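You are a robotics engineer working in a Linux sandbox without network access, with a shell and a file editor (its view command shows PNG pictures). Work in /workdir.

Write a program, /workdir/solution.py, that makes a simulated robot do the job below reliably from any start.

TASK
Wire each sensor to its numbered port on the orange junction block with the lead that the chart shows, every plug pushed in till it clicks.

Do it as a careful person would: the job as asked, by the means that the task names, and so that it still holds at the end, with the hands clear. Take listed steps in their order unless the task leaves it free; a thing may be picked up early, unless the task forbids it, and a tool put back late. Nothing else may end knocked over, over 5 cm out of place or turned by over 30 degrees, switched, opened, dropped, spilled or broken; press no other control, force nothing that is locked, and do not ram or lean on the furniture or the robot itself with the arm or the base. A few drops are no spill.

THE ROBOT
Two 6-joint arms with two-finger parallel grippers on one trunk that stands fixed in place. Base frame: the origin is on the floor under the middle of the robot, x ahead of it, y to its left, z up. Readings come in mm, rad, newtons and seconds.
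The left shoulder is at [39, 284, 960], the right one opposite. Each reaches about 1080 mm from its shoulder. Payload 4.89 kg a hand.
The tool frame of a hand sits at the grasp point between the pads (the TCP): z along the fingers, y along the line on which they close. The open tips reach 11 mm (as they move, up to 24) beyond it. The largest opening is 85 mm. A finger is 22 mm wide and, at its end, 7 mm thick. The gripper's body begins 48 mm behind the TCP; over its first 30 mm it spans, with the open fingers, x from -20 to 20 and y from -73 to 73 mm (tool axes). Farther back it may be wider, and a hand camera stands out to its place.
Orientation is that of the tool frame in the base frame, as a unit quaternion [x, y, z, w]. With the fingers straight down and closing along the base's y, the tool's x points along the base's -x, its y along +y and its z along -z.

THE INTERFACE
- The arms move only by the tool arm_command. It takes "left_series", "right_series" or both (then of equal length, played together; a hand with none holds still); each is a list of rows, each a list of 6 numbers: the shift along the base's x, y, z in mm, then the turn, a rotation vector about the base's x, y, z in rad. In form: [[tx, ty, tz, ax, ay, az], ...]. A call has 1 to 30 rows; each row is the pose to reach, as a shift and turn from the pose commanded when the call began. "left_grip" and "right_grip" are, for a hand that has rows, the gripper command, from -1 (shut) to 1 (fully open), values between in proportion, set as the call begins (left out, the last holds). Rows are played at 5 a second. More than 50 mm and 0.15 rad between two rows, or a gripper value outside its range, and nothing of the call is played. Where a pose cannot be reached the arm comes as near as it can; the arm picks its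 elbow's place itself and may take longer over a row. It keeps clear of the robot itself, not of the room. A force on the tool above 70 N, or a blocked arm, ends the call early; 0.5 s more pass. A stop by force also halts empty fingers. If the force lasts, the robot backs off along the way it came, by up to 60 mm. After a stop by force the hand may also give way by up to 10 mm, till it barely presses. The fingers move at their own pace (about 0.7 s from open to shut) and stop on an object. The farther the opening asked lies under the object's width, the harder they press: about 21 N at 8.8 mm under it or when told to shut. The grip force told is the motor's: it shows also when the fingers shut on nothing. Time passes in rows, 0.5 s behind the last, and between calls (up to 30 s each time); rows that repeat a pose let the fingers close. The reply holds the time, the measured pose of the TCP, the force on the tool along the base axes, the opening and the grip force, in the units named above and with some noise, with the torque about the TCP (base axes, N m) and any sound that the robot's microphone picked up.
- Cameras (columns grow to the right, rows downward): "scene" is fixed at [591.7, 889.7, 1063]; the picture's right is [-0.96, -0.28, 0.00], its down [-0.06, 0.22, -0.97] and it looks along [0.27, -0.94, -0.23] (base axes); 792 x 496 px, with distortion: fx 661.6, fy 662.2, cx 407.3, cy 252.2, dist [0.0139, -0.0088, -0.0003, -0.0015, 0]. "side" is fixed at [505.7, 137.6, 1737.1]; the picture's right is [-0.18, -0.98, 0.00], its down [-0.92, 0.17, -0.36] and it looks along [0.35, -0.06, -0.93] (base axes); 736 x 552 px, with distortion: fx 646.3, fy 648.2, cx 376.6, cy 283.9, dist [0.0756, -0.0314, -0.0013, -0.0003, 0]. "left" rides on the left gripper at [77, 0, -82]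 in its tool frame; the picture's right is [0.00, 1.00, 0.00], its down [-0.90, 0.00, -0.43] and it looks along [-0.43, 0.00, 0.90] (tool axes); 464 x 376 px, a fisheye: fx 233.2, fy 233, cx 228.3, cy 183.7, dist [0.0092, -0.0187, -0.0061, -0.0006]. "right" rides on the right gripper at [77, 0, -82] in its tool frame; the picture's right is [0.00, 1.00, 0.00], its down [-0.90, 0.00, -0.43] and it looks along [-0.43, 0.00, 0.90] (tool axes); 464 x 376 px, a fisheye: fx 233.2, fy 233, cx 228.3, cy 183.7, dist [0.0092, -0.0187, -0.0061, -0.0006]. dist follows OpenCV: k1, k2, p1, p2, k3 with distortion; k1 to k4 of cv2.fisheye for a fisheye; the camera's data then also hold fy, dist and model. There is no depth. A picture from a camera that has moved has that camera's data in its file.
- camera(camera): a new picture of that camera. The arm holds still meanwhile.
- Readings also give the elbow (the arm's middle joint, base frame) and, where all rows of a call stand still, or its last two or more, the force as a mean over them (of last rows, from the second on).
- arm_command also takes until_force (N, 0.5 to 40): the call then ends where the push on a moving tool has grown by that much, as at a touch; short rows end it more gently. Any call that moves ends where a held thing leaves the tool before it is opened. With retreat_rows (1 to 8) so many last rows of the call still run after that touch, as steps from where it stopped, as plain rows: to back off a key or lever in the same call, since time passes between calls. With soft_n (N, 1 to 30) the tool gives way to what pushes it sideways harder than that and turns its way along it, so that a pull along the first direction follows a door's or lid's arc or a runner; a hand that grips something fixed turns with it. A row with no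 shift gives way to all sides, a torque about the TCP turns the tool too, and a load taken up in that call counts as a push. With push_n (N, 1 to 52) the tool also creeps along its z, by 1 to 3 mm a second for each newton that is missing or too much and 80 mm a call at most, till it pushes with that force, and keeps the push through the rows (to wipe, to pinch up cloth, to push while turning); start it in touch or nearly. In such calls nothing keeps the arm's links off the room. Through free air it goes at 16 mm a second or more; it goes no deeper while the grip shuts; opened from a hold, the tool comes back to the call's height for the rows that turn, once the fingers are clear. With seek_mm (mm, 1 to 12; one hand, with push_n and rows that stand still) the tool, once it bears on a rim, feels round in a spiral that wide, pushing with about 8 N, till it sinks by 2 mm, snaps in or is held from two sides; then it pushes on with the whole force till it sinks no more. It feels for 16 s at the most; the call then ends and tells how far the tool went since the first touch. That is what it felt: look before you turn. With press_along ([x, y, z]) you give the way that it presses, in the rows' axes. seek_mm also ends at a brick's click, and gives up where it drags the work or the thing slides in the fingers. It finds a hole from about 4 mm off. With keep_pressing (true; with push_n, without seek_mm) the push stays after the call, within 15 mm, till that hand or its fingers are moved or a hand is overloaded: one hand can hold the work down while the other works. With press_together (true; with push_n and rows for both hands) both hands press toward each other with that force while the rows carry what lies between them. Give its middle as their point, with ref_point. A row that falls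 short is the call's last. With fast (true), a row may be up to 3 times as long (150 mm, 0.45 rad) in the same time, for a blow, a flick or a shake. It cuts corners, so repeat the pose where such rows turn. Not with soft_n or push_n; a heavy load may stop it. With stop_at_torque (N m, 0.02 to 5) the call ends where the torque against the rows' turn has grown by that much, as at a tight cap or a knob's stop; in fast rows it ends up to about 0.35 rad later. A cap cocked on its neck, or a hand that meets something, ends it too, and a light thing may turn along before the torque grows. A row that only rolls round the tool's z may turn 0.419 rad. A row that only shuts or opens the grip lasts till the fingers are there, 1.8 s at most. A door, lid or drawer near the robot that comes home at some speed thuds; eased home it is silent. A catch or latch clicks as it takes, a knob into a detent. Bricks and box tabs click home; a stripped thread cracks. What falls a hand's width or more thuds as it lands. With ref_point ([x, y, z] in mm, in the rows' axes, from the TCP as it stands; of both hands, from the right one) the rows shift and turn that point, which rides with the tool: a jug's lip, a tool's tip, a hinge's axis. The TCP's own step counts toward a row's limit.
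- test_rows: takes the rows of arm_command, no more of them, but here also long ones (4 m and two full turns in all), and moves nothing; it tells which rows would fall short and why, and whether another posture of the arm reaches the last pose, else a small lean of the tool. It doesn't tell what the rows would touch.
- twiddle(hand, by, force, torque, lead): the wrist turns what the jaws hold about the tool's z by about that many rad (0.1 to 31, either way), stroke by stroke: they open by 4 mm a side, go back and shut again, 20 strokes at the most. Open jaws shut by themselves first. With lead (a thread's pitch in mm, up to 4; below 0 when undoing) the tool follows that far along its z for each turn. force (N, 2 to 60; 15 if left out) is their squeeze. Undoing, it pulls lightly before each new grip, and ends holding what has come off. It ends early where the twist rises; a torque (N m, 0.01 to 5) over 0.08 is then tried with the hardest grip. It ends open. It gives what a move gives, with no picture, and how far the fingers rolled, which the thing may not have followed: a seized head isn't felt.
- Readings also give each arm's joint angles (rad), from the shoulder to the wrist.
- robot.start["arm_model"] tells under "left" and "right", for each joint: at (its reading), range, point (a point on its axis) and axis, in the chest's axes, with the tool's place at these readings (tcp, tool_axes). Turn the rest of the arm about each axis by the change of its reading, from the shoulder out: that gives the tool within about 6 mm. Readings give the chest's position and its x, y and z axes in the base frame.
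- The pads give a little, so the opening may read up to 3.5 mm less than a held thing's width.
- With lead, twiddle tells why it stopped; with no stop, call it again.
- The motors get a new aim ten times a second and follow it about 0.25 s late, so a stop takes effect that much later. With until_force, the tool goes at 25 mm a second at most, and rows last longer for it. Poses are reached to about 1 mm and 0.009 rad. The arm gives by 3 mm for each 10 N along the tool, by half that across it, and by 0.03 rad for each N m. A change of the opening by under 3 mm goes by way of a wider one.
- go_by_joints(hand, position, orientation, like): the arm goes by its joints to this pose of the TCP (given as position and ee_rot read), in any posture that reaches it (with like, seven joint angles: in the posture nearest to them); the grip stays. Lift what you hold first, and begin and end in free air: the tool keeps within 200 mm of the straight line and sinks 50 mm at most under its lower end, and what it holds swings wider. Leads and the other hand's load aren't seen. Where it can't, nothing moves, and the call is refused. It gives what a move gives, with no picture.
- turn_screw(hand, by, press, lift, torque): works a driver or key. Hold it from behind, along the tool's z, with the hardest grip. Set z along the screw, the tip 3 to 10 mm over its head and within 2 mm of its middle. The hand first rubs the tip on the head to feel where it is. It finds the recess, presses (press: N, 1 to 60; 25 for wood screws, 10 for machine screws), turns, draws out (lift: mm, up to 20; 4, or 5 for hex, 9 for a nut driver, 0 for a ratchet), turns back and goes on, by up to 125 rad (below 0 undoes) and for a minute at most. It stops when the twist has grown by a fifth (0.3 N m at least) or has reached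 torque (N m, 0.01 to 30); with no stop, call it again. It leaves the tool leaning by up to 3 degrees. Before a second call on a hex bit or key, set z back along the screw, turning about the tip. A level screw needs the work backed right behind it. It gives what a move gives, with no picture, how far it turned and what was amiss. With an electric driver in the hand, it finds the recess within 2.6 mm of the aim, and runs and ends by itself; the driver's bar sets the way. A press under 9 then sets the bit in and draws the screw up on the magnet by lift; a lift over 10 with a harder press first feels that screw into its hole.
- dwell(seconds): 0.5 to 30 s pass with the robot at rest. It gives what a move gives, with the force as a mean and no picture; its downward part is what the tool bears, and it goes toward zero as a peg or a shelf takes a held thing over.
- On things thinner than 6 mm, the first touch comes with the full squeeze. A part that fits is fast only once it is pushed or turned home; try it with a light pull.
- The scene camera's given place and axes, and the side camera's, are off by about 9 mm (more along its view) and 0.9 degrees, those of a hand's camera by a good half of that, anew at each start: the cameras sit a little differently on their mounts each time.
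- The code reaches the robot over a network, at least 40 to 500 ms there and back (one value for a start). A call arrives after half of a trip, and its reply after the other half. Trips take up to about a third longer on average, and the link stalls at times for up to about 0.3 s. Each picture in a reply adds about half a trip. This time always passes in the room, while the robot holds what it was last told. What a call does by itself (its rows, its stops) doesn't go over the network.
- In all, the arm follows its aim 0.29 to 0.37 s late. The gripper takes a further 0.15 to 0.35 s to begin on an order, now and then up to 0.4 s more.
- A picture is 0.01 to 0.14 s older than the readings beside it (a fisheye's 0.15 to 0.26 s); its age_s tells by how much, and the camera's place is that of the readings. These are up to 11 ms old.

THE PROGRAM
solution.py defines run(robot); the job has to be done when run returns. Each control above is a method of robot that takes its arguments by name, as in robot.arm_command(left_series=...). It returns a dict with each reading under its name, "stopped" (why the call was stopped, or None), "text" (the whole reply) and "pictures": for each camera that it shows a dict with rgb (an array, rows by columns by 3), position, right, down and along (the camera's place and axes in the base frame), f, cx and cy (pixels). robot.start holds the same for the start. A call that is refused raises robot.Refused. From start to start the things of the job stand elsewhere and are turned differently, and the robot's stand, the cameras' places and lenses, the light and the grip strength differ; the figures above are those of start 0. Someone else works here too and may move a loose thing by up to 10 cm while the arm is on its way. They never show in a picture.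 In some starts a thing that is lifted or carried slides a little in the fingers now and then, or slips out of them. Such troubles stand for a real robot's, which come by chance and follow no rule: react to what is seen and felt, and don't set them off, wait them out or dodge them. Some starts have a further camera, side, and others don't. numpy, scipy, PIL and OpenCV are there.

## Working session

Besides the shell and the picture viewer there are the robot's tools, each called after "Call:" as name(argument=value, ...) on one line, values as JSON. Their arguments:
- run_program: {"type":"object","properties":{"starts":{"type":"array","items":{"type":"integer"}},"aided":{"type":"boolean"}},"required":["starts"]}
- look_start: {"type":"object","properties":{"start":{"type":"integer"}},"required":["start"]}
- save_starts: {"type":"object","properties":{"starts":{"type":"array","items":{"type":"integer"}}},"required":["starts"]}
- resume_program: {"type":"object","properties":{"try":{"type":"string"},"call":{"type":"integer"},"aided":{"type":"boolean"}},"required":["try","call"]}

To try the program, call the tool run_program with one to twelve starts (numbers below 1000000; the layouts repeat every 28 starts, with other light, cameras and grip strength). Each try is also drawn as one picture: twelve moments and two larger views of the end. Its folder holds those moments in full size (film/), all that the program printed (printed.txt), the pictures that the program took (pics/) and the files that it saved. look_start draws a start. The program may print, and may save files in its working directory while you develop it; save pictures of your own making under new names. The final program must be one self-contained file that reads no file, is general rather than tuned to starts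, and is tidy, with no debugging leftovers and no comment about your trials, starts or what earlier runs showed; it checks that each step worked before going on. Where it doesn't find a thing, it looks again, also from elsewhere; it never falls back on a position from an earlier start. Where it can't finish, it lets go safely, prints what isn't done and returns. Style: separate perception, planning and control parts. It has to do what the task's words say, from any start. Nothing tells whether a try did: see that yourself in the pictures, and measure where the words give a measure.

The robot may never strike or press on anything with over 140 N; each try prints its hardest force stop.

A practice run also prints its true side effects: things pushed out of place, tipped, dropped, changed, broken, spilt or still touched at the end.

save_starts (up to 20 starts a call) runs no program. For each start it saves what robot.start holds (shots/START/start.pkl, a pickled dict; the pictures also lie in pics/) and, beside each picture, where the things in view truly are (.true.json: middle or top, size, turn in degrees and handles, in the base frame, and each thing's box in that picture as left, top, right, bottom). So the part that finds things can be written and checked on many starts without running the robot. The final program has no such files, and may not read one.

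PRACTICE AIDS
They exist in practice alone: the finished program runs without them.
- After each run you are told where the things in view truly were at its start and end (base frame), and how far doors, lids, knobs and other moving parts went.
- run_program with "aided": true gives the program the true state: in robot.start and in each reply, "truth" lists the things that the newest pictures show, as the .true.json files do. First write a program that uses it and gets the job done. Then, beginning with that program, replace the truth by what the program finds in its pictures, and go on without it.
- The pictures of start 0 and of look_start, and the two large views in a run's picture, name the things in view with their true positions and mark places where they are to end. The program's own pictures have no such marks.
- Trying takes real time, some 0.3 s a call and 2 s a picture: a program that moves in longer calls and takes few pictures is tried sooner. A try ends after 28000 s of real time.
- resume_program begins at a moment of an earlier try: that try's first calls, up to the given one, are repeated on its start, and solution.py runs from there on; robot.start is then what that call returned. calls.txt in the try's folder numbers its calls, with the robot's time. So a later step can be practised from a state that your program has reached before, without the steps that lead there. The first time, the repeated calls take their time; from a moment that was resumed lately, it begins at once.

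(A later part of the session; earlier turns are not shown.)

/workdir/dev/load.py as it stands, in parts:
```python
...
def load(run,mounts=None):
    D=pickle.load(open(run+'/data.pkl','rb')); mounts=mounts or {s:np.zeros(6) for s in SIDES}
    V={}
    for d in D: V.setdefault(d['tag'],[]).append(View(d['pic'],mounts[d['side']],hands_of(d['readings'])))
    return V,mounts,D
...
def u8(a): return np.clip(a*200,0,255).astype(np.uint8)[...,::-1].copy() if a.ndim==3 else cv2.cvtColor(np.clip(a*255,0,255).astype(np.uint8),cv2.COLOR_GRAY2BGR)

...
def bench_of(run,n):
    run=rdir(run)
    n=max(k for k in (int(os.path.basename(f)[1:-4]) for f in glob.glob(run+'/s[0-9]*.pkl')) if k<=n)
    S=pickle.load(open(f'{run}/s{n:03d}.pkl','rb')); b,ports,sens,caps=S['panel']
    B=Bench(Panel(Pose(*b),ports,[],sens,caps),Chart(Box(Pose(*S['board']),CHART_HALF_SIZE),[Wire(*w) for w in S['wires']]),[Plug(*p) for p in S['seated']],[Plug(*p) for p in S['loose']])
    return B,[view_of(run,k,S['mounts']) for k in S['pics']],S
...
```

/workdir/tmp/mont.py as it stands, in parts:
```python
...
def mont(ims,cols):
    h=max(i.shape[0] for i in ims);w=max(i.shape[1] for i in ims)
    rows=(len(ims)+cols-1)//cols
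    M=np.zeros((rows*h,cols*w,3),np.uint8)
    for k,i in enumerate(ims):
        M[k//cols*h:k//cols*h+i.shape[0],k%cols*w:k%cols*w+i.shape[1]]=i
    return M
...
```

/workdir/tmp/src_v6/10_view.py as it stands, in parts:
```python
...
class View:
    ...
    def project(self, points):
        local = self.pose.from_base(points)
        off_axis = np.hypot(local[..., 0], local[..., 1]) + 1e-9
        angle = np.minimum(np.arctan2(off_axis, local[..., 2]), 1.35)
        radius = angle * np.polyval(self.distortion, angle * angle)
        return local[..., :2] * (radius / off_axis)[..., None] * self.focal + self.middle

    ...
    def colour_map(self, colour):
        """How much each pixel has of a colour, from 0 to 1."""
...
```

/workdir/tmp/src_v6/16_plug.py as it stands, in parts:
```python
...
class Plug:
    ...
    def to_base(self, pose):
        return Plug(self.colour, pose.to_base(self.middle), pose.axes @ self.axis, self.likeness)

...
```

View /workdir/tmp/b.png

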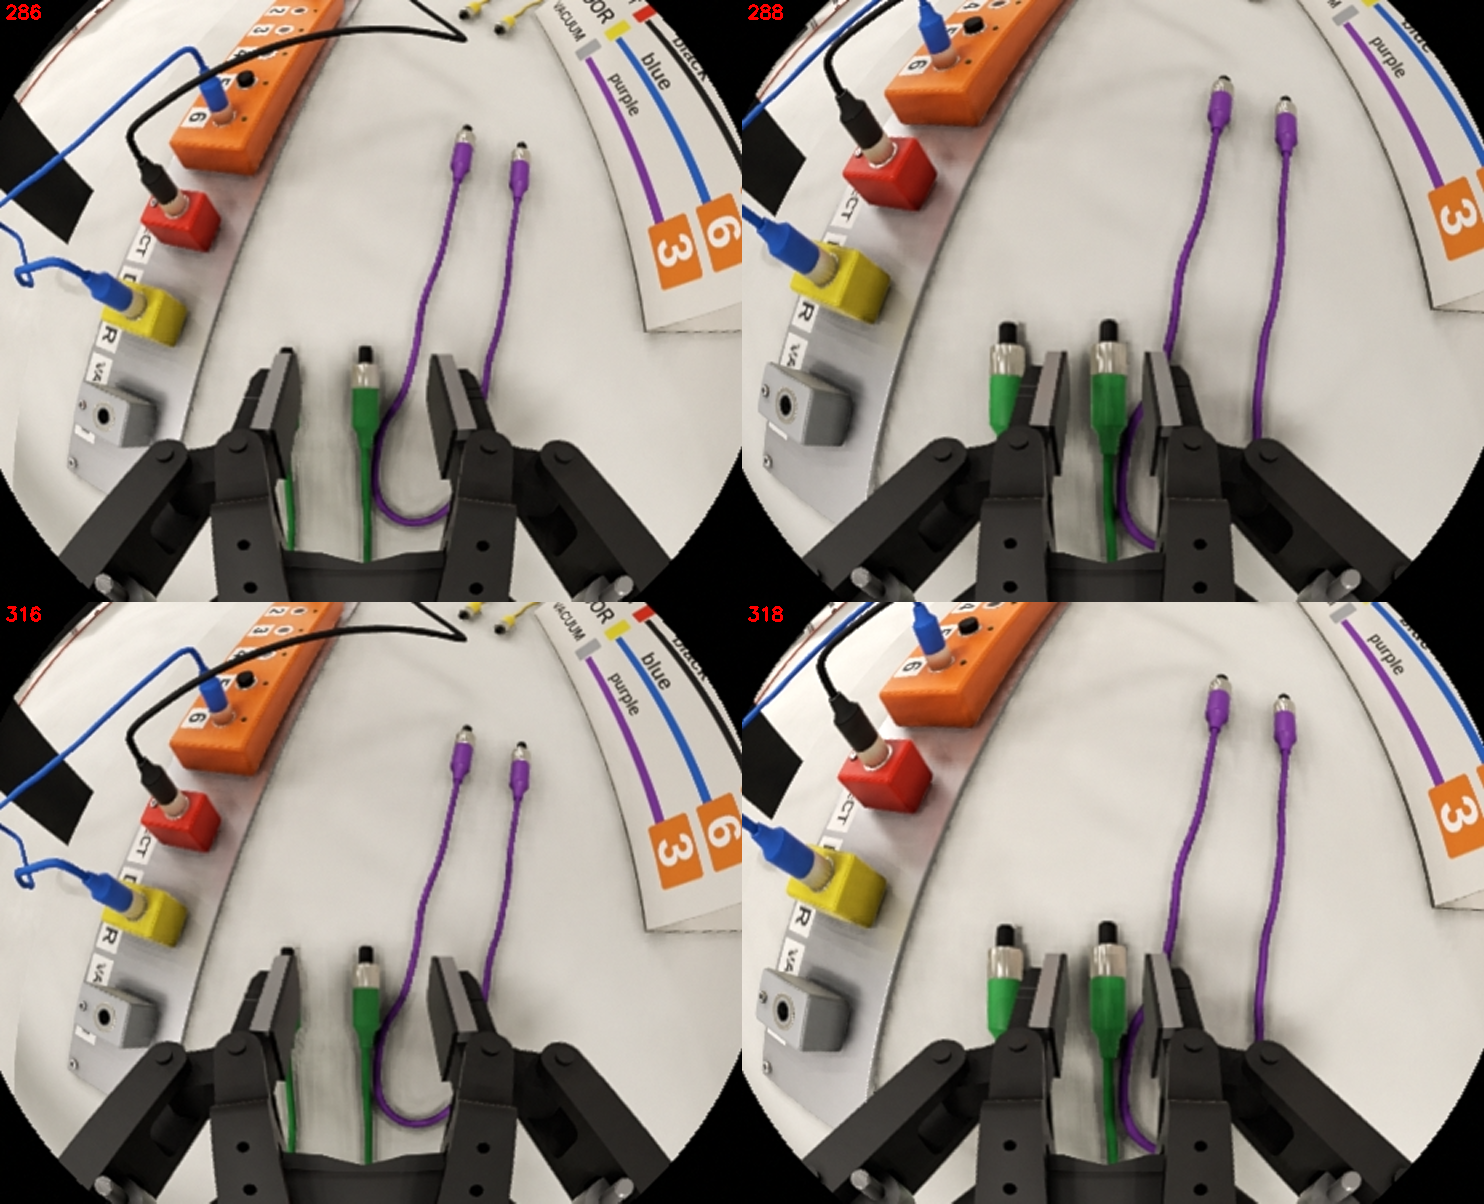

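View /workdir/tmp/a.png

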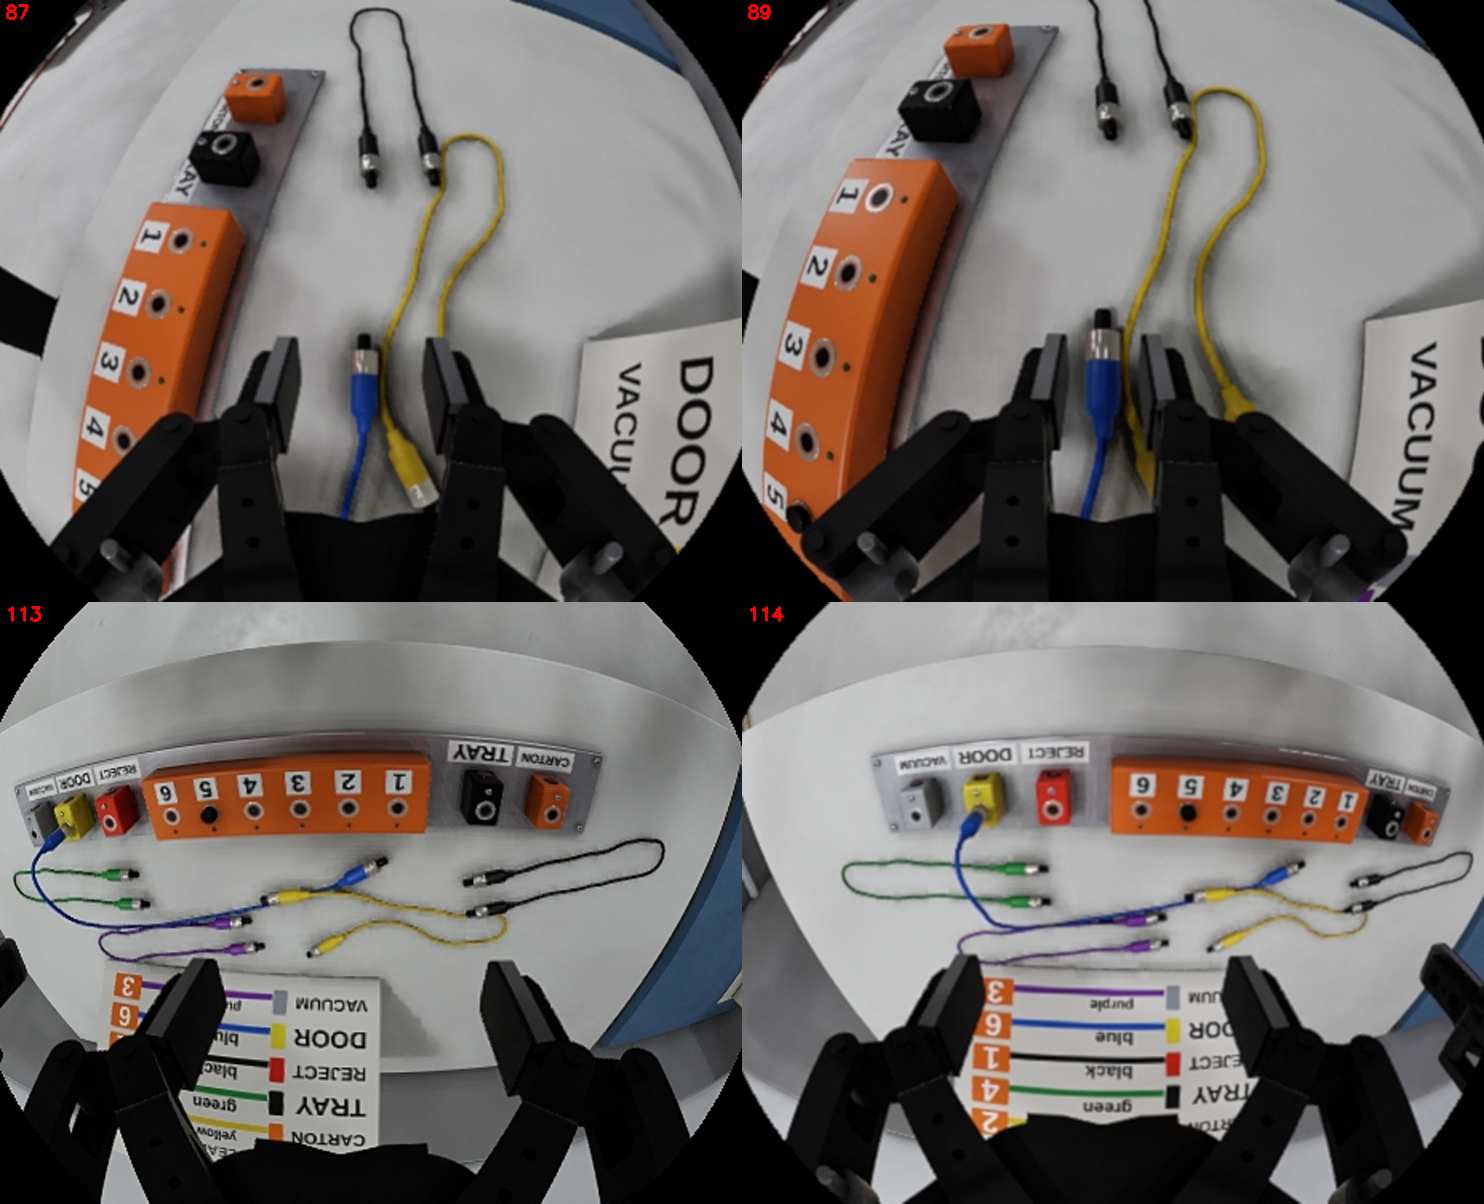

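```bash
cd /workdir; cat src/16_plug.py; cat dev/load.py; cat dev/cloud.py
```

```text
# ---- Plugs and cables ----------------------------------------------------------------

LIKELY, SURE = 0.3, 0.48
TRACE_STEP = 8.0


@dataclass(eq=False)
class Plug:
    """A plug with its axis toward the tip. `cable` holds points of its cable, a trace step apart.

    Of a seated plug, `rise` is how far above its seat it last appeared."""
    colour: str
    middle: np.ndarray
    axis: np.ndarray
    likeness: float = 0.0
    cable: np.ndarray = field(default_factory=lambda: np.empty((0, 3)))
    rise: float = None

    def point(self, from_tip):
        return self.middle + np.multiply.outer(PLUG_LENGTH / 2 - from_tip, self.axis)

    @property
    def tip(self):
        return self.point(0.0)

    @property
    def axes(self):
        return frame(self.axis, UP if abs(self.axis[2]) < 0.9 else AHEAD)

    def rings(self, from_tip, radius):
        """Points round the plug's axis at some distances from its tip."""
        return joined(self.point(np.asarray(from_tip))[:, None] + ring_points([radius], 8) @ self.axes.T)

    def to_base(self, pose):
        return Plug(self.colour, pose.to_base(self.middle), pose.axes @ self.axis, self.likeness)

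    def from_base(self, pose):
        return Plug(self.colour, pose.from_base(self.middle), self.axis @ pose.axes, self.likeness)


def seated_plug(colour, socket):
    return Plug(colour, socket + (PLUG_LENGTH / 2 - PIN_END) * UP, -UP)


def is_there(views, plug):
    """Whether the views that show a plug's place see its colour there, though other leads may hide it from some."""
    body = plug.point(np.arange(NUT_END + 6, BODY_END, 3.0))
    shares = sorted(view.sample(view.colour_map(plug.colour), body).mean() for view in views if view.shows(body).all())
    DEBUG_THERE(plug, shares)  # DEV
    return len(shares) < 2 or (shares[-2] > 0.5 and np.mean(shares) > 0.3)


def plug_pattern():
    """Spots on and beside a plug, as rows of: distance from the tip, radius there, offset to the side,
    and the weights with which the lead's colour and black speak for a plug at that spot."""
    def spots(lengths, radius, offsets, colour, black):
        cells = [(length, radius, s * offset) for length, offset, s in product(lengths, offsets, (-1, 1))]
        return [(*cell, colour / len(cells), black / len(cells)) for cell in cells]

    body, relief, pin = (27, 31, 35, 39, 43), (50, 53, 56), (1.6, 4.5, 7)
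    return np.array(
        spots(body, PLUG_RADIUS, (1.5, 4.0), 0.20, 0)
        + spots(body, PLUG_RADIUS, (5.7,), 0.20, 0)
        + spots(body, 0, (8.3, 9.5), -0.36, 0)
        + spots((NUT_END + 1.4,), PLUG_RADIUS, (1.5, 4.5), 0.14, 0)
        + spots((NUT_END - 1.4, NUT_END - 4), PLUG_RADIUS, (1.5, 4.5), -0.22, 0)
        + spots(relief, 3.6, (2.3,), 0.14, 0)
        + spots(relief, 0, (5.2,), -0.14, 0)
        + spots(pin, PIN_RADIUS, (0.8, 2.7), 0, 0.24)
        + spots((PIN_END - 1.4,), PLUG_RADIUS, (1.5,), 0, 0.08)
        + spots((PIN_END + 1.6, PIN_END + 5), PLUG_RADIUS, (1.5,), -0.05, -0.10)
        + spots(pin[:2], 0, (5.4,), 0, -0.14)
        + spots((-3.0,), 0, (1.5,), -0.05, -0.08))


PLUG_PATTERN = plug_pattern()


def pattern_points(middles, axes, sights):
    """Where the pattern's spots lie for each of many plugs, seen along the given sight lines."""
    from_tip, radius, offset = PLUG_PATTERN.T[:3]
    sideways = unit(np.cross(axes, sights))
    local = np.column_stack([PLUG_LENGTH / 2 - from_tip, offset, np.sqrt(np.maximum(radius ** 2 - offset ** 2, 0))])
    return middles[:, None] + local @ np.stack([axes, sideways, np.cross(axes, sideways)], axis=1)


def plug_likeness(view, maps, middles, axes, weights=PLUG_PATTERN[:, 3:]):
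    """How much each of many plugs agrees with a view's maps of the lead's colour and of black."""
    values = view.sample(maps, pattern_points(middles, axes, middles - view.pose.place))
    return (values * weights).sum(axis=(1, 2))


def plug_maps(view, colour):
    return np.dstack([view.colour_map(colour), view.colour_map("black")])


def shown_weights(view, plug):
    """The pattern's weights, less those of the spots that a hand hides."""
    points = pattern_points(plug.middle[None], plug.axis[None], plug.middle - view.pose.place)[0]
    return PLUG_PATTERN[:, 3:] * view.shows(points)[:, None]


def climb(score, spread, rounds=9, count=160):
    """The offsets from zero that give the highest score, by sampling ever closer round the best ones."""
    random = np.random.default_rng(0)
    best, shape = np.zeros(len(spread)), np.diag(np.square(spread))
    for _ in range(rounds):
        offsets = np.vstack([best, random.multivariate_normal(best, shape, count)])
        leaders = offsets[np.argsort(-score(offsets))[:count // 10]]
        shape = 0.25 * shape + 0.75 * (leaders - best).T @ (leaders - best) / len(leaders)
        best = leaders[:count // 20].mean(axis=0)
    return best


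def fit_plug(views, plug, resting_height):
    """The plug near a guess that agrees best with the views: flat on the table, unless they speak against that."""
    outline = plug.point(np.array([2.0, NUT_END, BODY_END]))
    views = [view for view in views if view.shows(outline).all()]
    if not views:
        return Plug(plug.colour, plug.middle, plug.axis)
    sights = np.array([plug.middle - view.pose.place for view in views])
    shares = (1 - (unit(sights) @ plug.axis) ** 2) / np.linalg.norm(sights, axis=1)
    looks = [(view, plug_maps(view, plug.colour), share * shown_weights(view, plug))
             for view, share in zip(views, shares / shares.sum())]
    across = plug.axes[:, :2]

    def free(offsets):
        middles, axes = plug.middle + offsets[:, :3], unit(plug.axis + offsets[:, 3:] @ across.T)
        middles[:, 2] = np.maximum(middles[:, 2], resting_height + 16 * np.abs(axes[:, 2]))
        return middles, axes

    def flat(offsets):
        sight = sights[np.argmax(shares)]
        middle = plug.middle + sight * (resting_height - plug.middle[2]) / sight[2]
        return middle + level(offsets), unit(level(plug.axis + offsets[:, 2:] * across[:, 1]))

    def best(poses, spread):
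        def likeness(offsets):
            return sum(plug_likeness(view, maps, *poses(offsets), weights) for view, maps, weights in looks)

        top = climb(likeness, spread)[None]
        middles, axes = poses(top)
        return Plug(plug.colour, middles[0], axes[0], float(likeness(top)[0]))

    lying, raised = best(flat, [2.5, 2.5, 0.12]), best(free, [2.5, 2.5, 3.0, 0.2, 0.12])
    return raised if len(views) > 1 and raised.likeness > lying.likeness + 0.05 else lying


def seat_rise(views, plug):
    """How far above its seat a seated plug appears. Only a change of this, seen from the same places, is exact."""
    rises, from_tip = np.arange(-3.0, 12.0, 0.25), PLUG_PATTERN[:, :1]
    middles, axes = plug.middle + np.outer(rises, UP), np.tile(plug.axis, (len(rises), 1))
    likeness = sum(plug_likeness(view, plug_maps(view, plug.colour), middles, axes,
                                 shown_weights(view, plug) * (from_tip > NUT_END - 5))
                   * np.linalg.norm(level(unit(plug.middle - view.pose.place))) ** 2 for view in views)
    return rises[np.argmax(likeness)]


def fit_held_plug(own_view, side_view, hand, held):
    """The plug between the fingers, in the tool frame, from the hand's own camera and one at its side."""
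    across, expected_tip = np.cross(LEFTWARD, held.axis), held.tip
    own_weights = PLUG_PATTERN[:, 3:] * ((PLUG_PATTERN[:, 1] > 0) | (PLUG_PATTERN[:, 0] < PIN_END))[:, None]
    maps = [plug_maps(view, held.colour) for view in (own_view, side_view)]
    for spread in ([4.5, 2.5, 0.15, 1.0, 0.07], [1.0, 1.0, 0.05, 0.4, 0.025]):
        weights = [own_weights, shown_weights(side_view, held.to_base(hand))]

        def poses(offsets, start=held):
            return (start.middle + offsets[:, [0, 1, 3]] @ np.array([start.axis, across, LEFTWARD]),
                    unit(start.axis + offsets[:, [2, 4]] @ np.array([across, LEFTWARD])))

        def likeness(offsets):
            middles, axes = poses(offsets)
            return sum(plug_likeness(view, both, hand.to_base(middles), axes @ hand.axes.T, weight)
                       for view, both, weight in zip((own_view, side_view), maps, weights))

        def score(offsets):
            middles, axes = poses(offsets)
            slips = np.linalg.norm(middles + PLUG_LENGTH / 2 * axes - expected_tip, axis=1)
            return likeness(offsets) - 0.025 * np.clip(slips - 1, 0, 6)

        top = climb(score, spread, rounds=12, count=300)[None]
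        middles, axes = poses(top)
        held = Plug(held.colour, middles[0], axes[0], float(likeness(top)[0] / np.maximum(weights, 0).sum()))
    return held


def plug_guesses(view, others, colour, bench):
    """Plugs that one view suggests: level ones at the thick spots of the colour, at the height the others bear out."""
    maps, *other_maps = (plug_maps(each, colour) * each.clear[..., None] for each in (view, *others))
    floor = Pose(bench.panel.block.place + UP * (PLUG_RADIUS - SOCKET_HEIGHT), bench.panel.block.axes)
    grid = plane_grid(floor, np.arange(-700.0, 700, 2), np.arange(-220.0, 440, 2))
    thickness = cv2.GaussianBlur(view.sample(maps[..., 0], grid), (0, 0), 2.0)
    spots = peaks(thickness - cv2.GaussianBlur(thickness, (0, 0), 6.0), 7, 0.25)[:40]
    headings = ring_points([1.0], 30)[0]
    axes = np.repeat(headings, 4, axis=0)
    ahead = axes * np.tile([1.0, 5.0, 9.0, 13.0], len(headings))[:, None]
    rises = np.arange(0.0, 70, 2.5)
    for row, column in spots:
        middles = grid[row, column] + ahead
        likeness = plug_likeness(view, maps, middles, axes)
        best = np.argmax(likeness)
        if likeness[best] < 0.22:
            continue
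        sight = view.pose.place - middles[best]
        places = middles[best] + np.outer(rises, sight / sight[2])
        support = sum(np.maximum(plug_likeness(other, both, places, np.tile(axes[best], (len(rises), 1))), 0)
                      for other, both in zip(others, other_maps))
        yield Plug(colour, places[np.argmax(support - 0.001 * rises)], axes[best], likeness[best])


def find_plugs(views, colour, bench):
    """The loose plugs of a colour, the surest first."""
    guesses = [guess for view in views
               for guess in plug_guesses(view, [other for other in views if other is not view], colour, bench)]
    tried, found = [], []
    for guess in sorted(guesses, key=lambda plug: -plug.likeness):
        if len(tried) < 8 and bench.is_free(guess.point(GRIP_SPOT)) and not any(
                np.linalg.norm(guess.middle - old.middle) < 7 and guess.axis @ old.axis > 0.9 for old in tried):
            tried.append(guess)
    for plug in sorted((fit_plug(views, guess, bench.plug_height) for guess in tried), key=lambda p: -p.likeness):
        if (plug.likeness > LIKELY and all(np.linalg.norm(plug.middle - old.middle) > 12 for old in found)
                and all(np.linalg.norm(plug.middle - seated.middle) > 30 for seated in bench.seated_of(colour))):
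            found.append(plug)
    return found


def trace_cable(views, plug, ends, table_height):
    """The course of a cable from a plug on: the smooth line on which the views agree best, as far as they show it.

    If both ends of the lead are known, it is followed to its middle."""
    maps = [np.sqrt(cv2.GaussianBlur(view.colour_map(plug.colour), (0, 0), 0.7)) for view in views]
    masks = [view.clear.copy() for view in views]
    for (view, mask), end in product(zip(views, masks), ends):
        view.blank(mask, end.rings([0.0, BODY_END + 2], PLUG_RADIUS + 2))
    bends = joined([np.zeros(3), ring_points([0.09, 0.22, 0.4, 0.65], 8)])
    kinks = joined([np.zeros(3), ring_points([1.1, 2.1], 6)]) @ plug.axes.T
    paths, directions = np.tile(plug.point(PLUG_LENGTH), (len(kinks), 1, 1)), turn(kinks) @ -plug.axis
    totals = -0.25 * np.linalg.norm(kinks, axis=1, keepdims=True)
    for _ in range(int((0.53 if len(ends) > 1 else 1.0) * CABLE_LENGTH / TRACE_STEP)):
        sideways = unit(np.cross(directions, UP + 0.01 * AHEAD))
        steps = TRACE_STEP * unit(directions[:, None] + bends @ np.stack([sideways, np.cross(directions, sideways), directions], 1))
        points = paths[:, -1, None] + steps
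        points[..., 2] = np.maximum(points[..., 2], table_height + CABLE_RADIUS)
        shown = np.array([view.sample(mask, points) > 0.5 for view, mask in zip(views, masks)])
        values = np.array([view.sample(image, points) for view, image in zip(views, maps)]) * shown
        support = ((values - 0.27 * shown).sum(axis=0) - 0.73 * values.max(axis=0) - 0.1) / (shown.sum(axis=0) + 1)
        apart = np.linalg.norm((paths[:, -1:] - paths[:, :-4]) * [1.0, 1.0, 0.5], axis=-1)
        support[apart.min(axis=1, initial=np.inf) < 11] = -0.1
        scores = totals[:, -1:] + support - 0.35 * np.square(bends).sum(axis=1) + 0.04 * (points[..., 2] < table_height + 3)
        order = np.argsort(-scores.ravel())
        points = points.reshape(-1, 3)
        kept = order[np.sort(np.unique(np.rint(points[order] / 1.5), axis=0, return_index=True)[1])[:150]]
        parents = kept // len(bends)
        directions = unit(points[kept] - paths[parents, -1])
        paths = np.concatenate([paths[parents], points[kept, None]], axis=1)
        totals = np.column_stack([totals[parents], scores.ravel()[kept]])
    return paths[0, :np.argmax(totals[0]) + 1]


def cable_points(cables):
    """The points of several traced cables, filled in to one for every 2 mm."""
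    return joined(np.linspace(cable[:-1], cable[1:], int(TRACE_STEP / 2), endpoint=False) for cable in cables)


def area_distance(plugs, points):
    """How far points lie, seen from above, outside the area that some plugs and their cables span."""
    corners = joined([*(plug.tip for plug in plugs), *(plug.cable for plug in plugs)])
    hull = cv2.convexHull(corners[:, :2].astype(np.float32))
    return np.array([-cv2.pointPolygonTest(hull, (float(x), float(y)), True) for x, y, _ in joined([points])])


def passes_under(plug, lead, least_depth):
    """Whether a plug or its cable lies under the cable of another lead, given as its plugs."""
    own = joined([plug.point(np.arange(0.0, PLUG_LENGTH, 3)), cable_points([plug.cable])])
    offsets = cable_points(end.cable for end in lead)[:, None] - own
    return bool(np.any((np.linalg.norm(offsets[..., :2], axis=-1) < 3) & (offsets[..., 2] > least_depth)))


@dataclass
class Bench:
    """What is known of the things on the table. The strained plugs are seated ones that have been drawn up a little."""
    panel: Panel
    chart: Chart
    seated: list = field(default_factory=list)
    loose: list = field(default_factory=list)
    strained: list = field(default_factory=list)

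    @property
    def plugs(self):
        return self.seated + self.loose

    def seated_of(self, colour):
        return [plug for plug in self.seated if plug.colour == colour]

    def loose_of(self, colour):
        return [plug for plug in self.loose if plug.colour == colour]

    def ends_of(self, colour):
        return self.seated_of(colour) + self.loose_of(colour)

    @property
    def loops(self):
        """The two plugs of each wired lead."""
        return [self.seated_of(wire.colour) for wire in self.chart.wires if not self.open_sockets(wire)]

    def open_sockets(self, wire):
        return [socket for socket in wire.sockets
                if all(np.linalg.norm(level(plug.middle - socket)) > 10 for plug in self.seated)]

    @property
    def missing(self):
        """The number of plugs that are not accounted for."""
        return 2 * len(self.chart.wires) - len(self.plugs)

    def check_seats(self, views, tugged):
        """Forget the plugs that have left their sockets and, after a tug, note those that may have risen."""
        self.seated = [plug for plug in self.seated if is_there(views, plug)]
        strained = []
        for plug in self.seated:
            before, plug.rise = plug.rise, seat_rise(views, plug)
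            if plug in self.strained or (tugged and (before is None or plug.rise - before > 1.4)):
                strained.append(plug)
        self.strained = strained

    def trace_cables(self, views):
        for plug in self.plugs:
            plug.cable = trace_cable(views, plug, self.ends_of(plug.colour), self.panel.table_height)

    @property
    def plug_height(self):
        return self.panel.table_height + PLUG_RADIUS

    @property
    def housings(self):
        """Boxes round the block, its caps, the sensors and the plate under them."""
        def box(place, shift, half):
            return Box(Pose(place + axes @ shift, axes), np.array(half, float))

        block, axes = self.panel.block, self.panel.block.axes
        along = block.from_base(self.panel.sockets)[:, 0]
        return [box(block.place, (0, -7, -20), (BLOCK_LENGTH / 2, 31, 20)),
                box(block.place, ((along.min() + along.max()) / 2, -17, -40), (np.ptp(along) / 2 + 58, 48, 6)),
                *(box(cap, (0, 0, 5), (8, 8, 5)) for cap in self.panel.caps),
                *(box(socket, (0, -6, -20), (15, 22, 20)) for socket in self.panel.sensors.values())]

    def is_free(self, points):
        """Whether points lie outside the housings and the chart."""
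        clear = [box.distance(points) > 1.5 for box in self.housings]
        return np.all(clear, axis=0) & (self.chart.board.distance(points) > 4)


import glob,pickle,sys,json,time
sys.path.insert(0,'/workdir/tmp'); sys.path.insert(0,'/workdir/dev')
def DEBUG(*a): print(*[np.round(x,2) if isinstance(x,(float,np.ndarray,np.floating)) else x for x in a])
for _f in sorted(glob.glob(__import__('os').environ.get('SRC','/workdir/src')+'/*.py')): exec(compile(open(_f).read(),_f,'exec'))
from mont import mont
np.set_printoptions(precision=2,suppress=True,linewidth=200)
def hands_of(r): return [(Pose(np.array(r[s+'_position']),Rotation.from_quat(r[s+'_ee_rot']).as_matrix()),r[s+'_finger_gap']) for s in SIDES]
def load(run,mounts=None):
    D=pickle.load(open(run+'/data.pkl','rb')); mounts=mounts or {s:np.zeros(6) for s in SIDES}
    V={}
    for d in D: V.setdefault(d['tag'],[]).append(View(d['pic'],mounts[d['side']],hands_of(d['readings'])))
    return V,mounts,D
RUNS=sorted(glob.glob('/workdir/runs/00[56]_start*'),key=lambda r:int(r.split('start')[-1]))
def u8(a): return np.clip(a*200,0,255).astype(np.uint8)[...,::-1].copy() if a.ndim==3 else cv2.cvtColor(np.clip(a*255,0,255).astype(np.uint8),cv2.COLOR_GRAY2BGR)

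import os
def rdir(run):
    return run if os.path.isdir(run) else sorted(glob.glob(f'/workdir/runs/{run}*'))[0]
def pic_path(run,n):
    run=rdir(run)
    vs=sorted(int(os.path.basename(f)[1:-4]) for f in glob.glob(run+'/v*.pkl'))
    ps=sorted((f for f in glob.glob(run+'/pics/*.png') if not os.path.basename(f).startswith('000') and ('left' in os.path.basename(f) or 'right' in os.path.basename(f))),key=lambda f:int(os.path.basename(f).split('_')[0]))
    return ps[len(ps)-len(vs)+vs.index(n)]
def raw(run,n):
    d=pickle.load(open(f'{rdir(run)}/v{n:03d}.pkl','rb')); d['pic']['rgb']=cv2.imread(pic_path(run,n))[...,::-1]; return d
def view_of(run,n,mounts):
    d=raw(run,n); v=View(d['pic'],mounts[d['side']],[(p,round(g)) for p,g in hands_of(d['readings'])]); v.d=d; return v
def bench_of(run,n):
    run=rdir(run)
    n=max(k for k in (int(os.path.basename(f)[1:-4]) for f in glob.glob(run+'/s[0-9]*.pkl')) if k<=n)
    S=pickle.load(open(f'{run}/s{n:03d}.pkl','rb')); b,ports,sens,caps=S['panel']
    B=Bench(Panel(Pose(*b),ports,[],sens,caps),Chart(Box(Pose(*S['board']),CHART_HALF_SIZE),[Wire(*w) for w in S['wires']]),[Plug(*p) for p in S['seated']],[Plug(*p) for p in S['loose']])
    return B,[view_of(run,k,S['mounts']) for k in S['pics']],S
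def true_plugs(T):
    out = []
    for t in T or []:
        if 'plug' in t['name']:
            col = t['name'].split()[0]; c = np.array(t['centre']); a = None
            for L in T:
                if L['name'] == col + ' lead':
                    cs = np.array(L['corners']); d = np.abs(np.linalg.norm(cs - c, axis=1) - 27.5)
                    if d.min() < 1.5: a = unit(c - cs[np.argmin(d)])
            out.append((col, c, a, t))
    return out
def cached(run,n):
    run=rdir(run); S=pickle.load(open(f'{run}/s{n:03d}.pkl','rb')); C=pickle.load(open(f'{run}/c{n:03d}.pkl','rb')); b,ports,sens,caps=S['panel']
    B=Bench(Panel(Pose(*b),ports,[],sens,caps),Chart(Box(Pose(*S['board']),CHART_HALF_SIZE),[Wire(*w) for w in S['wires']]),[Plug(*p) for p in S['seated']],[Plug(*p) for p in S['loose']])
    for p,c in zip(B.plugs,C['cables']): p.cable=c
    return B,S,C['truth']
def all_cached(*prefixes):
    return [(os.path.basename(os.path.dirname(f)),int(os.path.basename(f)[1:-4])) for a in prefixes for f in sorted(glob.glob(f'/workdir/runs/{a}*/c[0-9]*.pkl'),key=lambda f:(os.path.dirname(f),int(os.path.basename(f)[1:-4])))]
# usage: cloud.py run:n ...  -> tmp/a.png: top and front views of the traced cables
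exec(open('/workdir/dev/load.py').read())
COL=dict(black=(0,0,0),yellow=(0,190,220),green=(0,150,0),blue=(255,60,0),purple=(180,0,160))
def draw(B,title='',k=float(os.environ.get('K',0.45)),marks=()):
    top=np.full((int(530*k),int(1100*k),3),255,np.uint8); fr=np.full((int(220*k),int(1100*k),3),235,np.uint8)
    def P(p):
        l=B.panel.block.from_base(p); return (int((l[0]+520)*k),int((330-l[1])*k)),(int((l[0]+520)*k),int((175-l[2])*k))
    for s in B.panel.sockets:
        a,b=P(s); cv2.circle(top,a,4,(0,120,255),1); cv2.circle(fr,b,3,(0,120,255),1)
    for q in B.plugs:
        for p in q.cable:
            a,b=P(p); cv2.circle(top,a,1,COL[q.colour],-1); cv2.circle(fr,b,1,COL[q.colour],-1)
    for p in marks:
        a,b=P(p); cv2.circle(top,a,2,(0,0,255),1); cv2.circle(fr,b,2,(0,0,255),1)
    for p in B.loose+B.seated:
        (a,b),(c,d)=P(p.tip),P(p.point(55.0)); cv2.line(top,a,c,COL[p.colour],4); cv2.line(fr,b,d,COL[p.colour],4); cv2.circle(top,a,3,(128,128,128),-1)
    im=np.vstack([top,fr]); cv2.putText(im,title,(5,18),0,0.6,(0,0,255),2); return im
if __name__=='__main__':
    ims=[]
    for a in sys.argv[1:]:
        run,n=a.split(':'); B,V,S=bench_of(run,int(n)); t=time.time()
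        B.trace_cables(V); ims.append(draw(B,a))
    cv2.imwrite('/workdir/tmp/a.png',mont(ims,min(3,len(ims))))
```

```bash
cd /workdir; python3 dev/cloud.py 018_start35:282 018_start30:83
```

```text
(no output)
```

View /workdir/tmp/a.png

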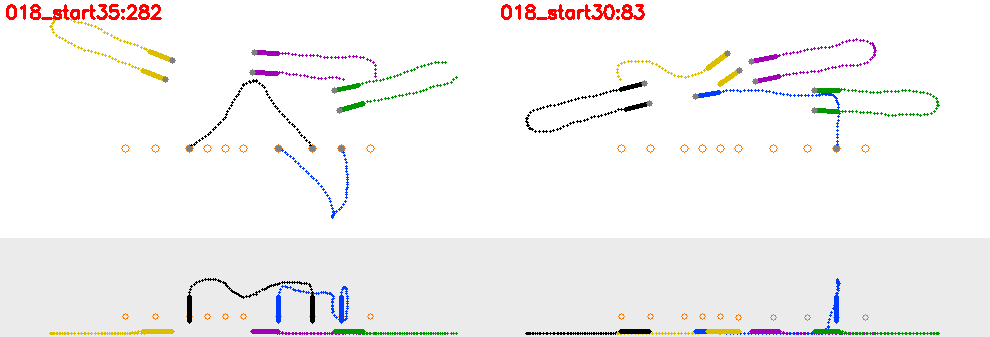

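```bash
cd /workdir; cat tmp/u6.py; diff tmp/src_v5/16_plug.py src/16_plug.py; cat > tmp/w1.py <<'E'
exec(open('/workdir/dev/load.py').read())
ims=[]
for a,col,loc in (('018_start35:282','purple',(250,150,-37)),('018_start30:83','yellow',(-45,135,-37))):
    run,n=a.split(':'); B,V,S=bench_of(run,int(n))
    p=B.panel.block.to_base(np.array(loc,float))
    row1=[];row2=[]
    for v in V[:8]:
        c=v.project(p); 
        def crop(im): return cv2.resize(cv2.getRectSubPix(im,(70,70),(float(c[0]),float(c[1]))),None,fx=2.6,fy=2.6,interpolation=cv2.INTER_NEAREST)
        row1.append(crop(u8(v.rgb*(0.5+0.5*v.clear[...,None])))); row2.append(crop(u8(v.colour_map(col))))
    ims+=row1+row2
cv2.imwrite('tmp/b.png',mont(ims,8))
E
python3 tmp/w1.py; SRC=/workdir/tmp/src_v5 python3 dev/cloud.py 018_start35:282 018_start30:83
```

```text
# trace regression against the truth: old (cached) and new
exec(open('/workdir/dev/load.py').read())
from multiprocessing import Pool
def dense(c): c=np.array(c); return joined(np.linspace(c[:-1],c[1:],30,endpoint=False))
def one(a):
    run,n=a; B0,S,T=cached(run,n); B,V,S=bench_of(run,n); B.trace_cables(V); out=[]
    for p,q in zip(B0.plugs,B.plugs):
        t=T.get(p.colour+' lead')
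        if not t: continue
        D=cKDTree(dense(t['corners'])); e=[D.query(x.cable)[0] for x in (p,q)]
        out.append((run,n,p.colour,*[(x<10).sum() for x in e],*[(x>=10).sum() for x in e]))
    return out
L=all_cached('017')[::4]+[('017_start8',n) for n in (671,704,739,766,799)]
with Pool(2) as P: R=sum(P.map(one,L,1),[])
print(len(R),np.array([r[3:] for r in R]).sum(0))
for r in R:
    if abs(r[3]-r[4])>3 or abs(r[5]-r[6])>3: print(*r)
25a26,33
>     @property
>     def axes(self):
>         return frame(self.axis, UP if abs(self.axis[2]) < 0.9 else AHEAD)
> 
>     def rings(self, from_tip, radius):
>         """Points round the plug's axis at some distances from its tip."""
>         return joined(self.point(np.asarray(from_tip))[:, None] + ring_points([radius], 8) @ self.axes.T)
> 
117c125
<     across = frame(plug.axis, UP if abs(plug.axis[2]) < 0.9 else AHEAD)[:, :2]
---
>     across = plug.axes[:, :2]
219,220c227,230
< def trace_cable(views, plug, length, table_height):
<     """The course of a cable from its plug on: the smooth line on which the views agree best, as far as they show it."""
---
> def trace_cable(views, plug, ends, table_height):
>     """The course of a cable from a plug on: the smooth line on which the views agree best, as far as they show it.
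> 
>     If both ends of the lead are known, it is followed to its middle."""
222,225c232,239
<     bends = np.vstack([np.zeros(3), *ring_points([0.09, 0.22, 0.4, 0.65], 8)])
<     paths, directions = plug.point(PLUG_LENGTH)[None, None], -plug.axis[None]
<     totals = np.zeros((1, 1))
<     for _ in range(int(length / TRACE_STEP)):
---
>     masks = [view.clear.copy() for view in views]
>     for (view, mask), end in product(zip(views, masks), ends):
>         view.blank(mask, end.rings([0.0, BODY_END + 2], PLUG_RADIUS + 2))
>     bends = joined([np.zeros(3), ring_points([0.09, 0.22, 0.4, 0.65], 8)])
>     kinks = joined([np.zeros(3), ring_points([1.1, 2.1], 6)]) @ plug.axes.T
>     paths, directions = np.tile(plug.point(PLUG_LENGTH), (len(kinks), 1, 1)), turn(kinks) @ -plug.axis
>     totals = -0.25 * np.linalg.norm(kinks, axis=1, keepdims=True)
>     for _ in range(int((0.53 if len(ends) > 1 else 1.0) * CABLE_LENGTH / TRACE_STEP)):
230c244
<         shown = np.array([view.shows(points) for view in views])
---
>         shown = np.array([view.sample(mask, points) > 0.5 for view, mask in zip(views, masks)])
232a247,248
>         apart = np.linalg.norm((paths[:, -1:] - paths[:, :-4]) * [1.0, 1.0, 0.5], axis=-1)
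>         support[apart.min(axis=1, initial=np.inf) < 11] = -0.1
281a298,300
>     def ends_of(self, colour):
>         return self.seated_of(colour) + self.loose_of(colour)
> 
307d325
<         """Follow each cable from both ends to its middle, or all the way if only one end is known."""
309,310c327
<             share = 0.53 if sum(other.colour == plug.colour for other in self.plugs) > 1 else 1.0
<             plug.cable = trace_cable(views, plug, share * CABLE_LENGTH, self.panel.table_height)
---
>             plug.cable = trace_cable(views, plug, self.ends_of(plug.colour), self.panel.table_height)
```

View /workdir/tmp/a.png

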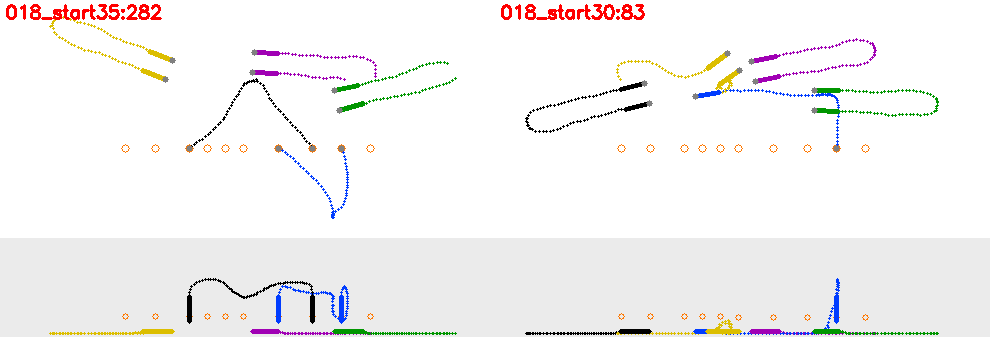

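View /workdir/tmp/b.png

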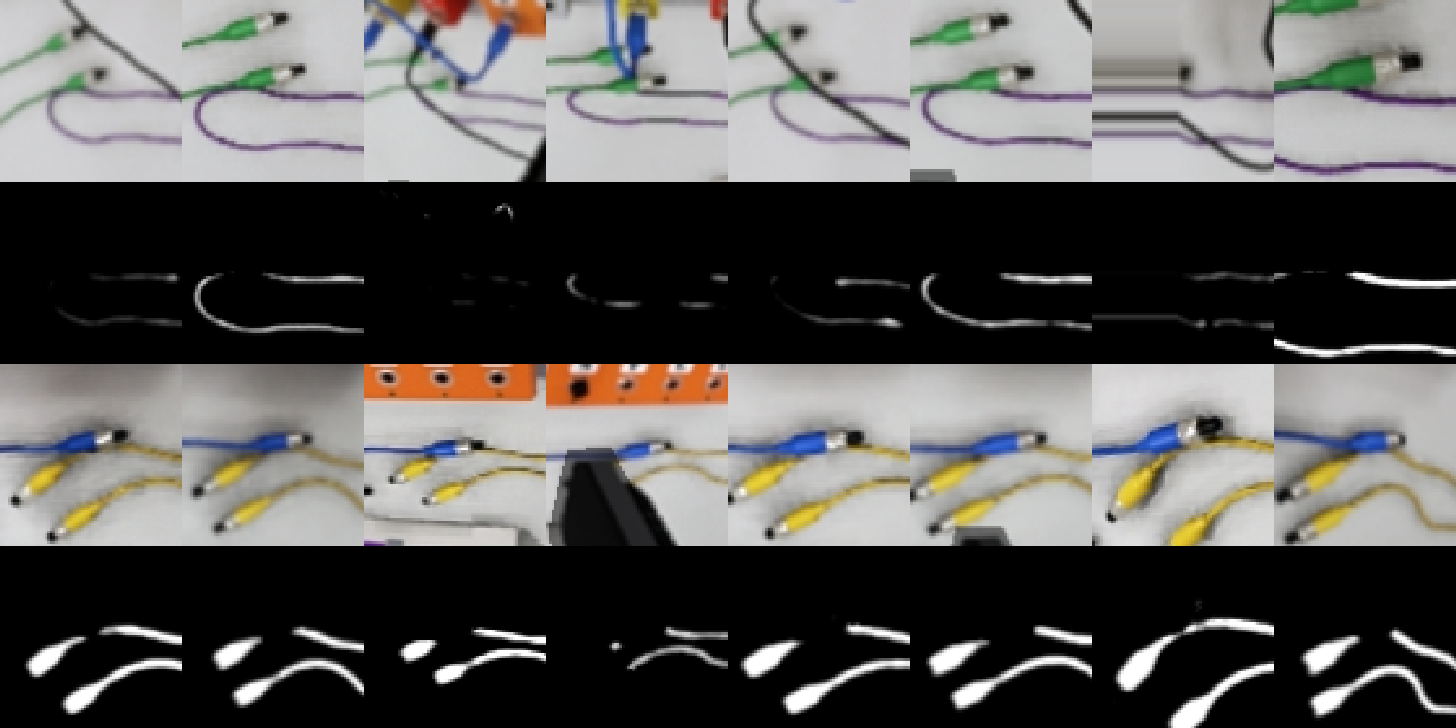

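```bash
cd /workdir; nproc; cat tmp/cache.py; cat dev/ed.py; time python3 tmp/cache.py 018
```

```text
2
# cache traced benches: cache.py RUNPREFIX
exec(open('/workdir/dev/load.py').read())
from multiprocessing import Pool
def DEBUG_THERE(p,s): pass
def one(f):
    run,n=os.path.dirname(f),int(os.path.basename(f)[1:-4]); out=f'{run}/c{n:03d}.pkl'
    if os.path.exists(out): return
    B,V,S=bench_of(run,n); B.trace_cables(V)
    T={t['name']:t for v in V for t in (v.d['truth'] or [])}
    pickle.dump(dict(cables=[p.cable for p in B.plugs],truth=T),open(out,'wb'))
fs=[f for a in sys.argv[1:] for f in sorted(glob.glob(f'/workdir/runs/{a}*/s[0-9]*.pkl'))]
with Pool(2) as P: P.map(one,fs,1)
print(len(fs))
def sub(f,a,b,n=1):
    s=open(f).read()
    assert s.count(a)>=1,(f,'missing',a[:60])
    assert n==0 or s.count(a)==n,(f,'count',s.count(a),a[:60])
    open(f,'w').write(s.replace(a,b))
def between(f,a,b,new):
    s=open(f).read(); i=s.index(a); j=s.index(b,i+1) if b else len(s)
    open(f,'w').write(s[:i]+new+s[j:])
156
real	4m52.602s
user	9m31.839s
sys	0m4.070s
```

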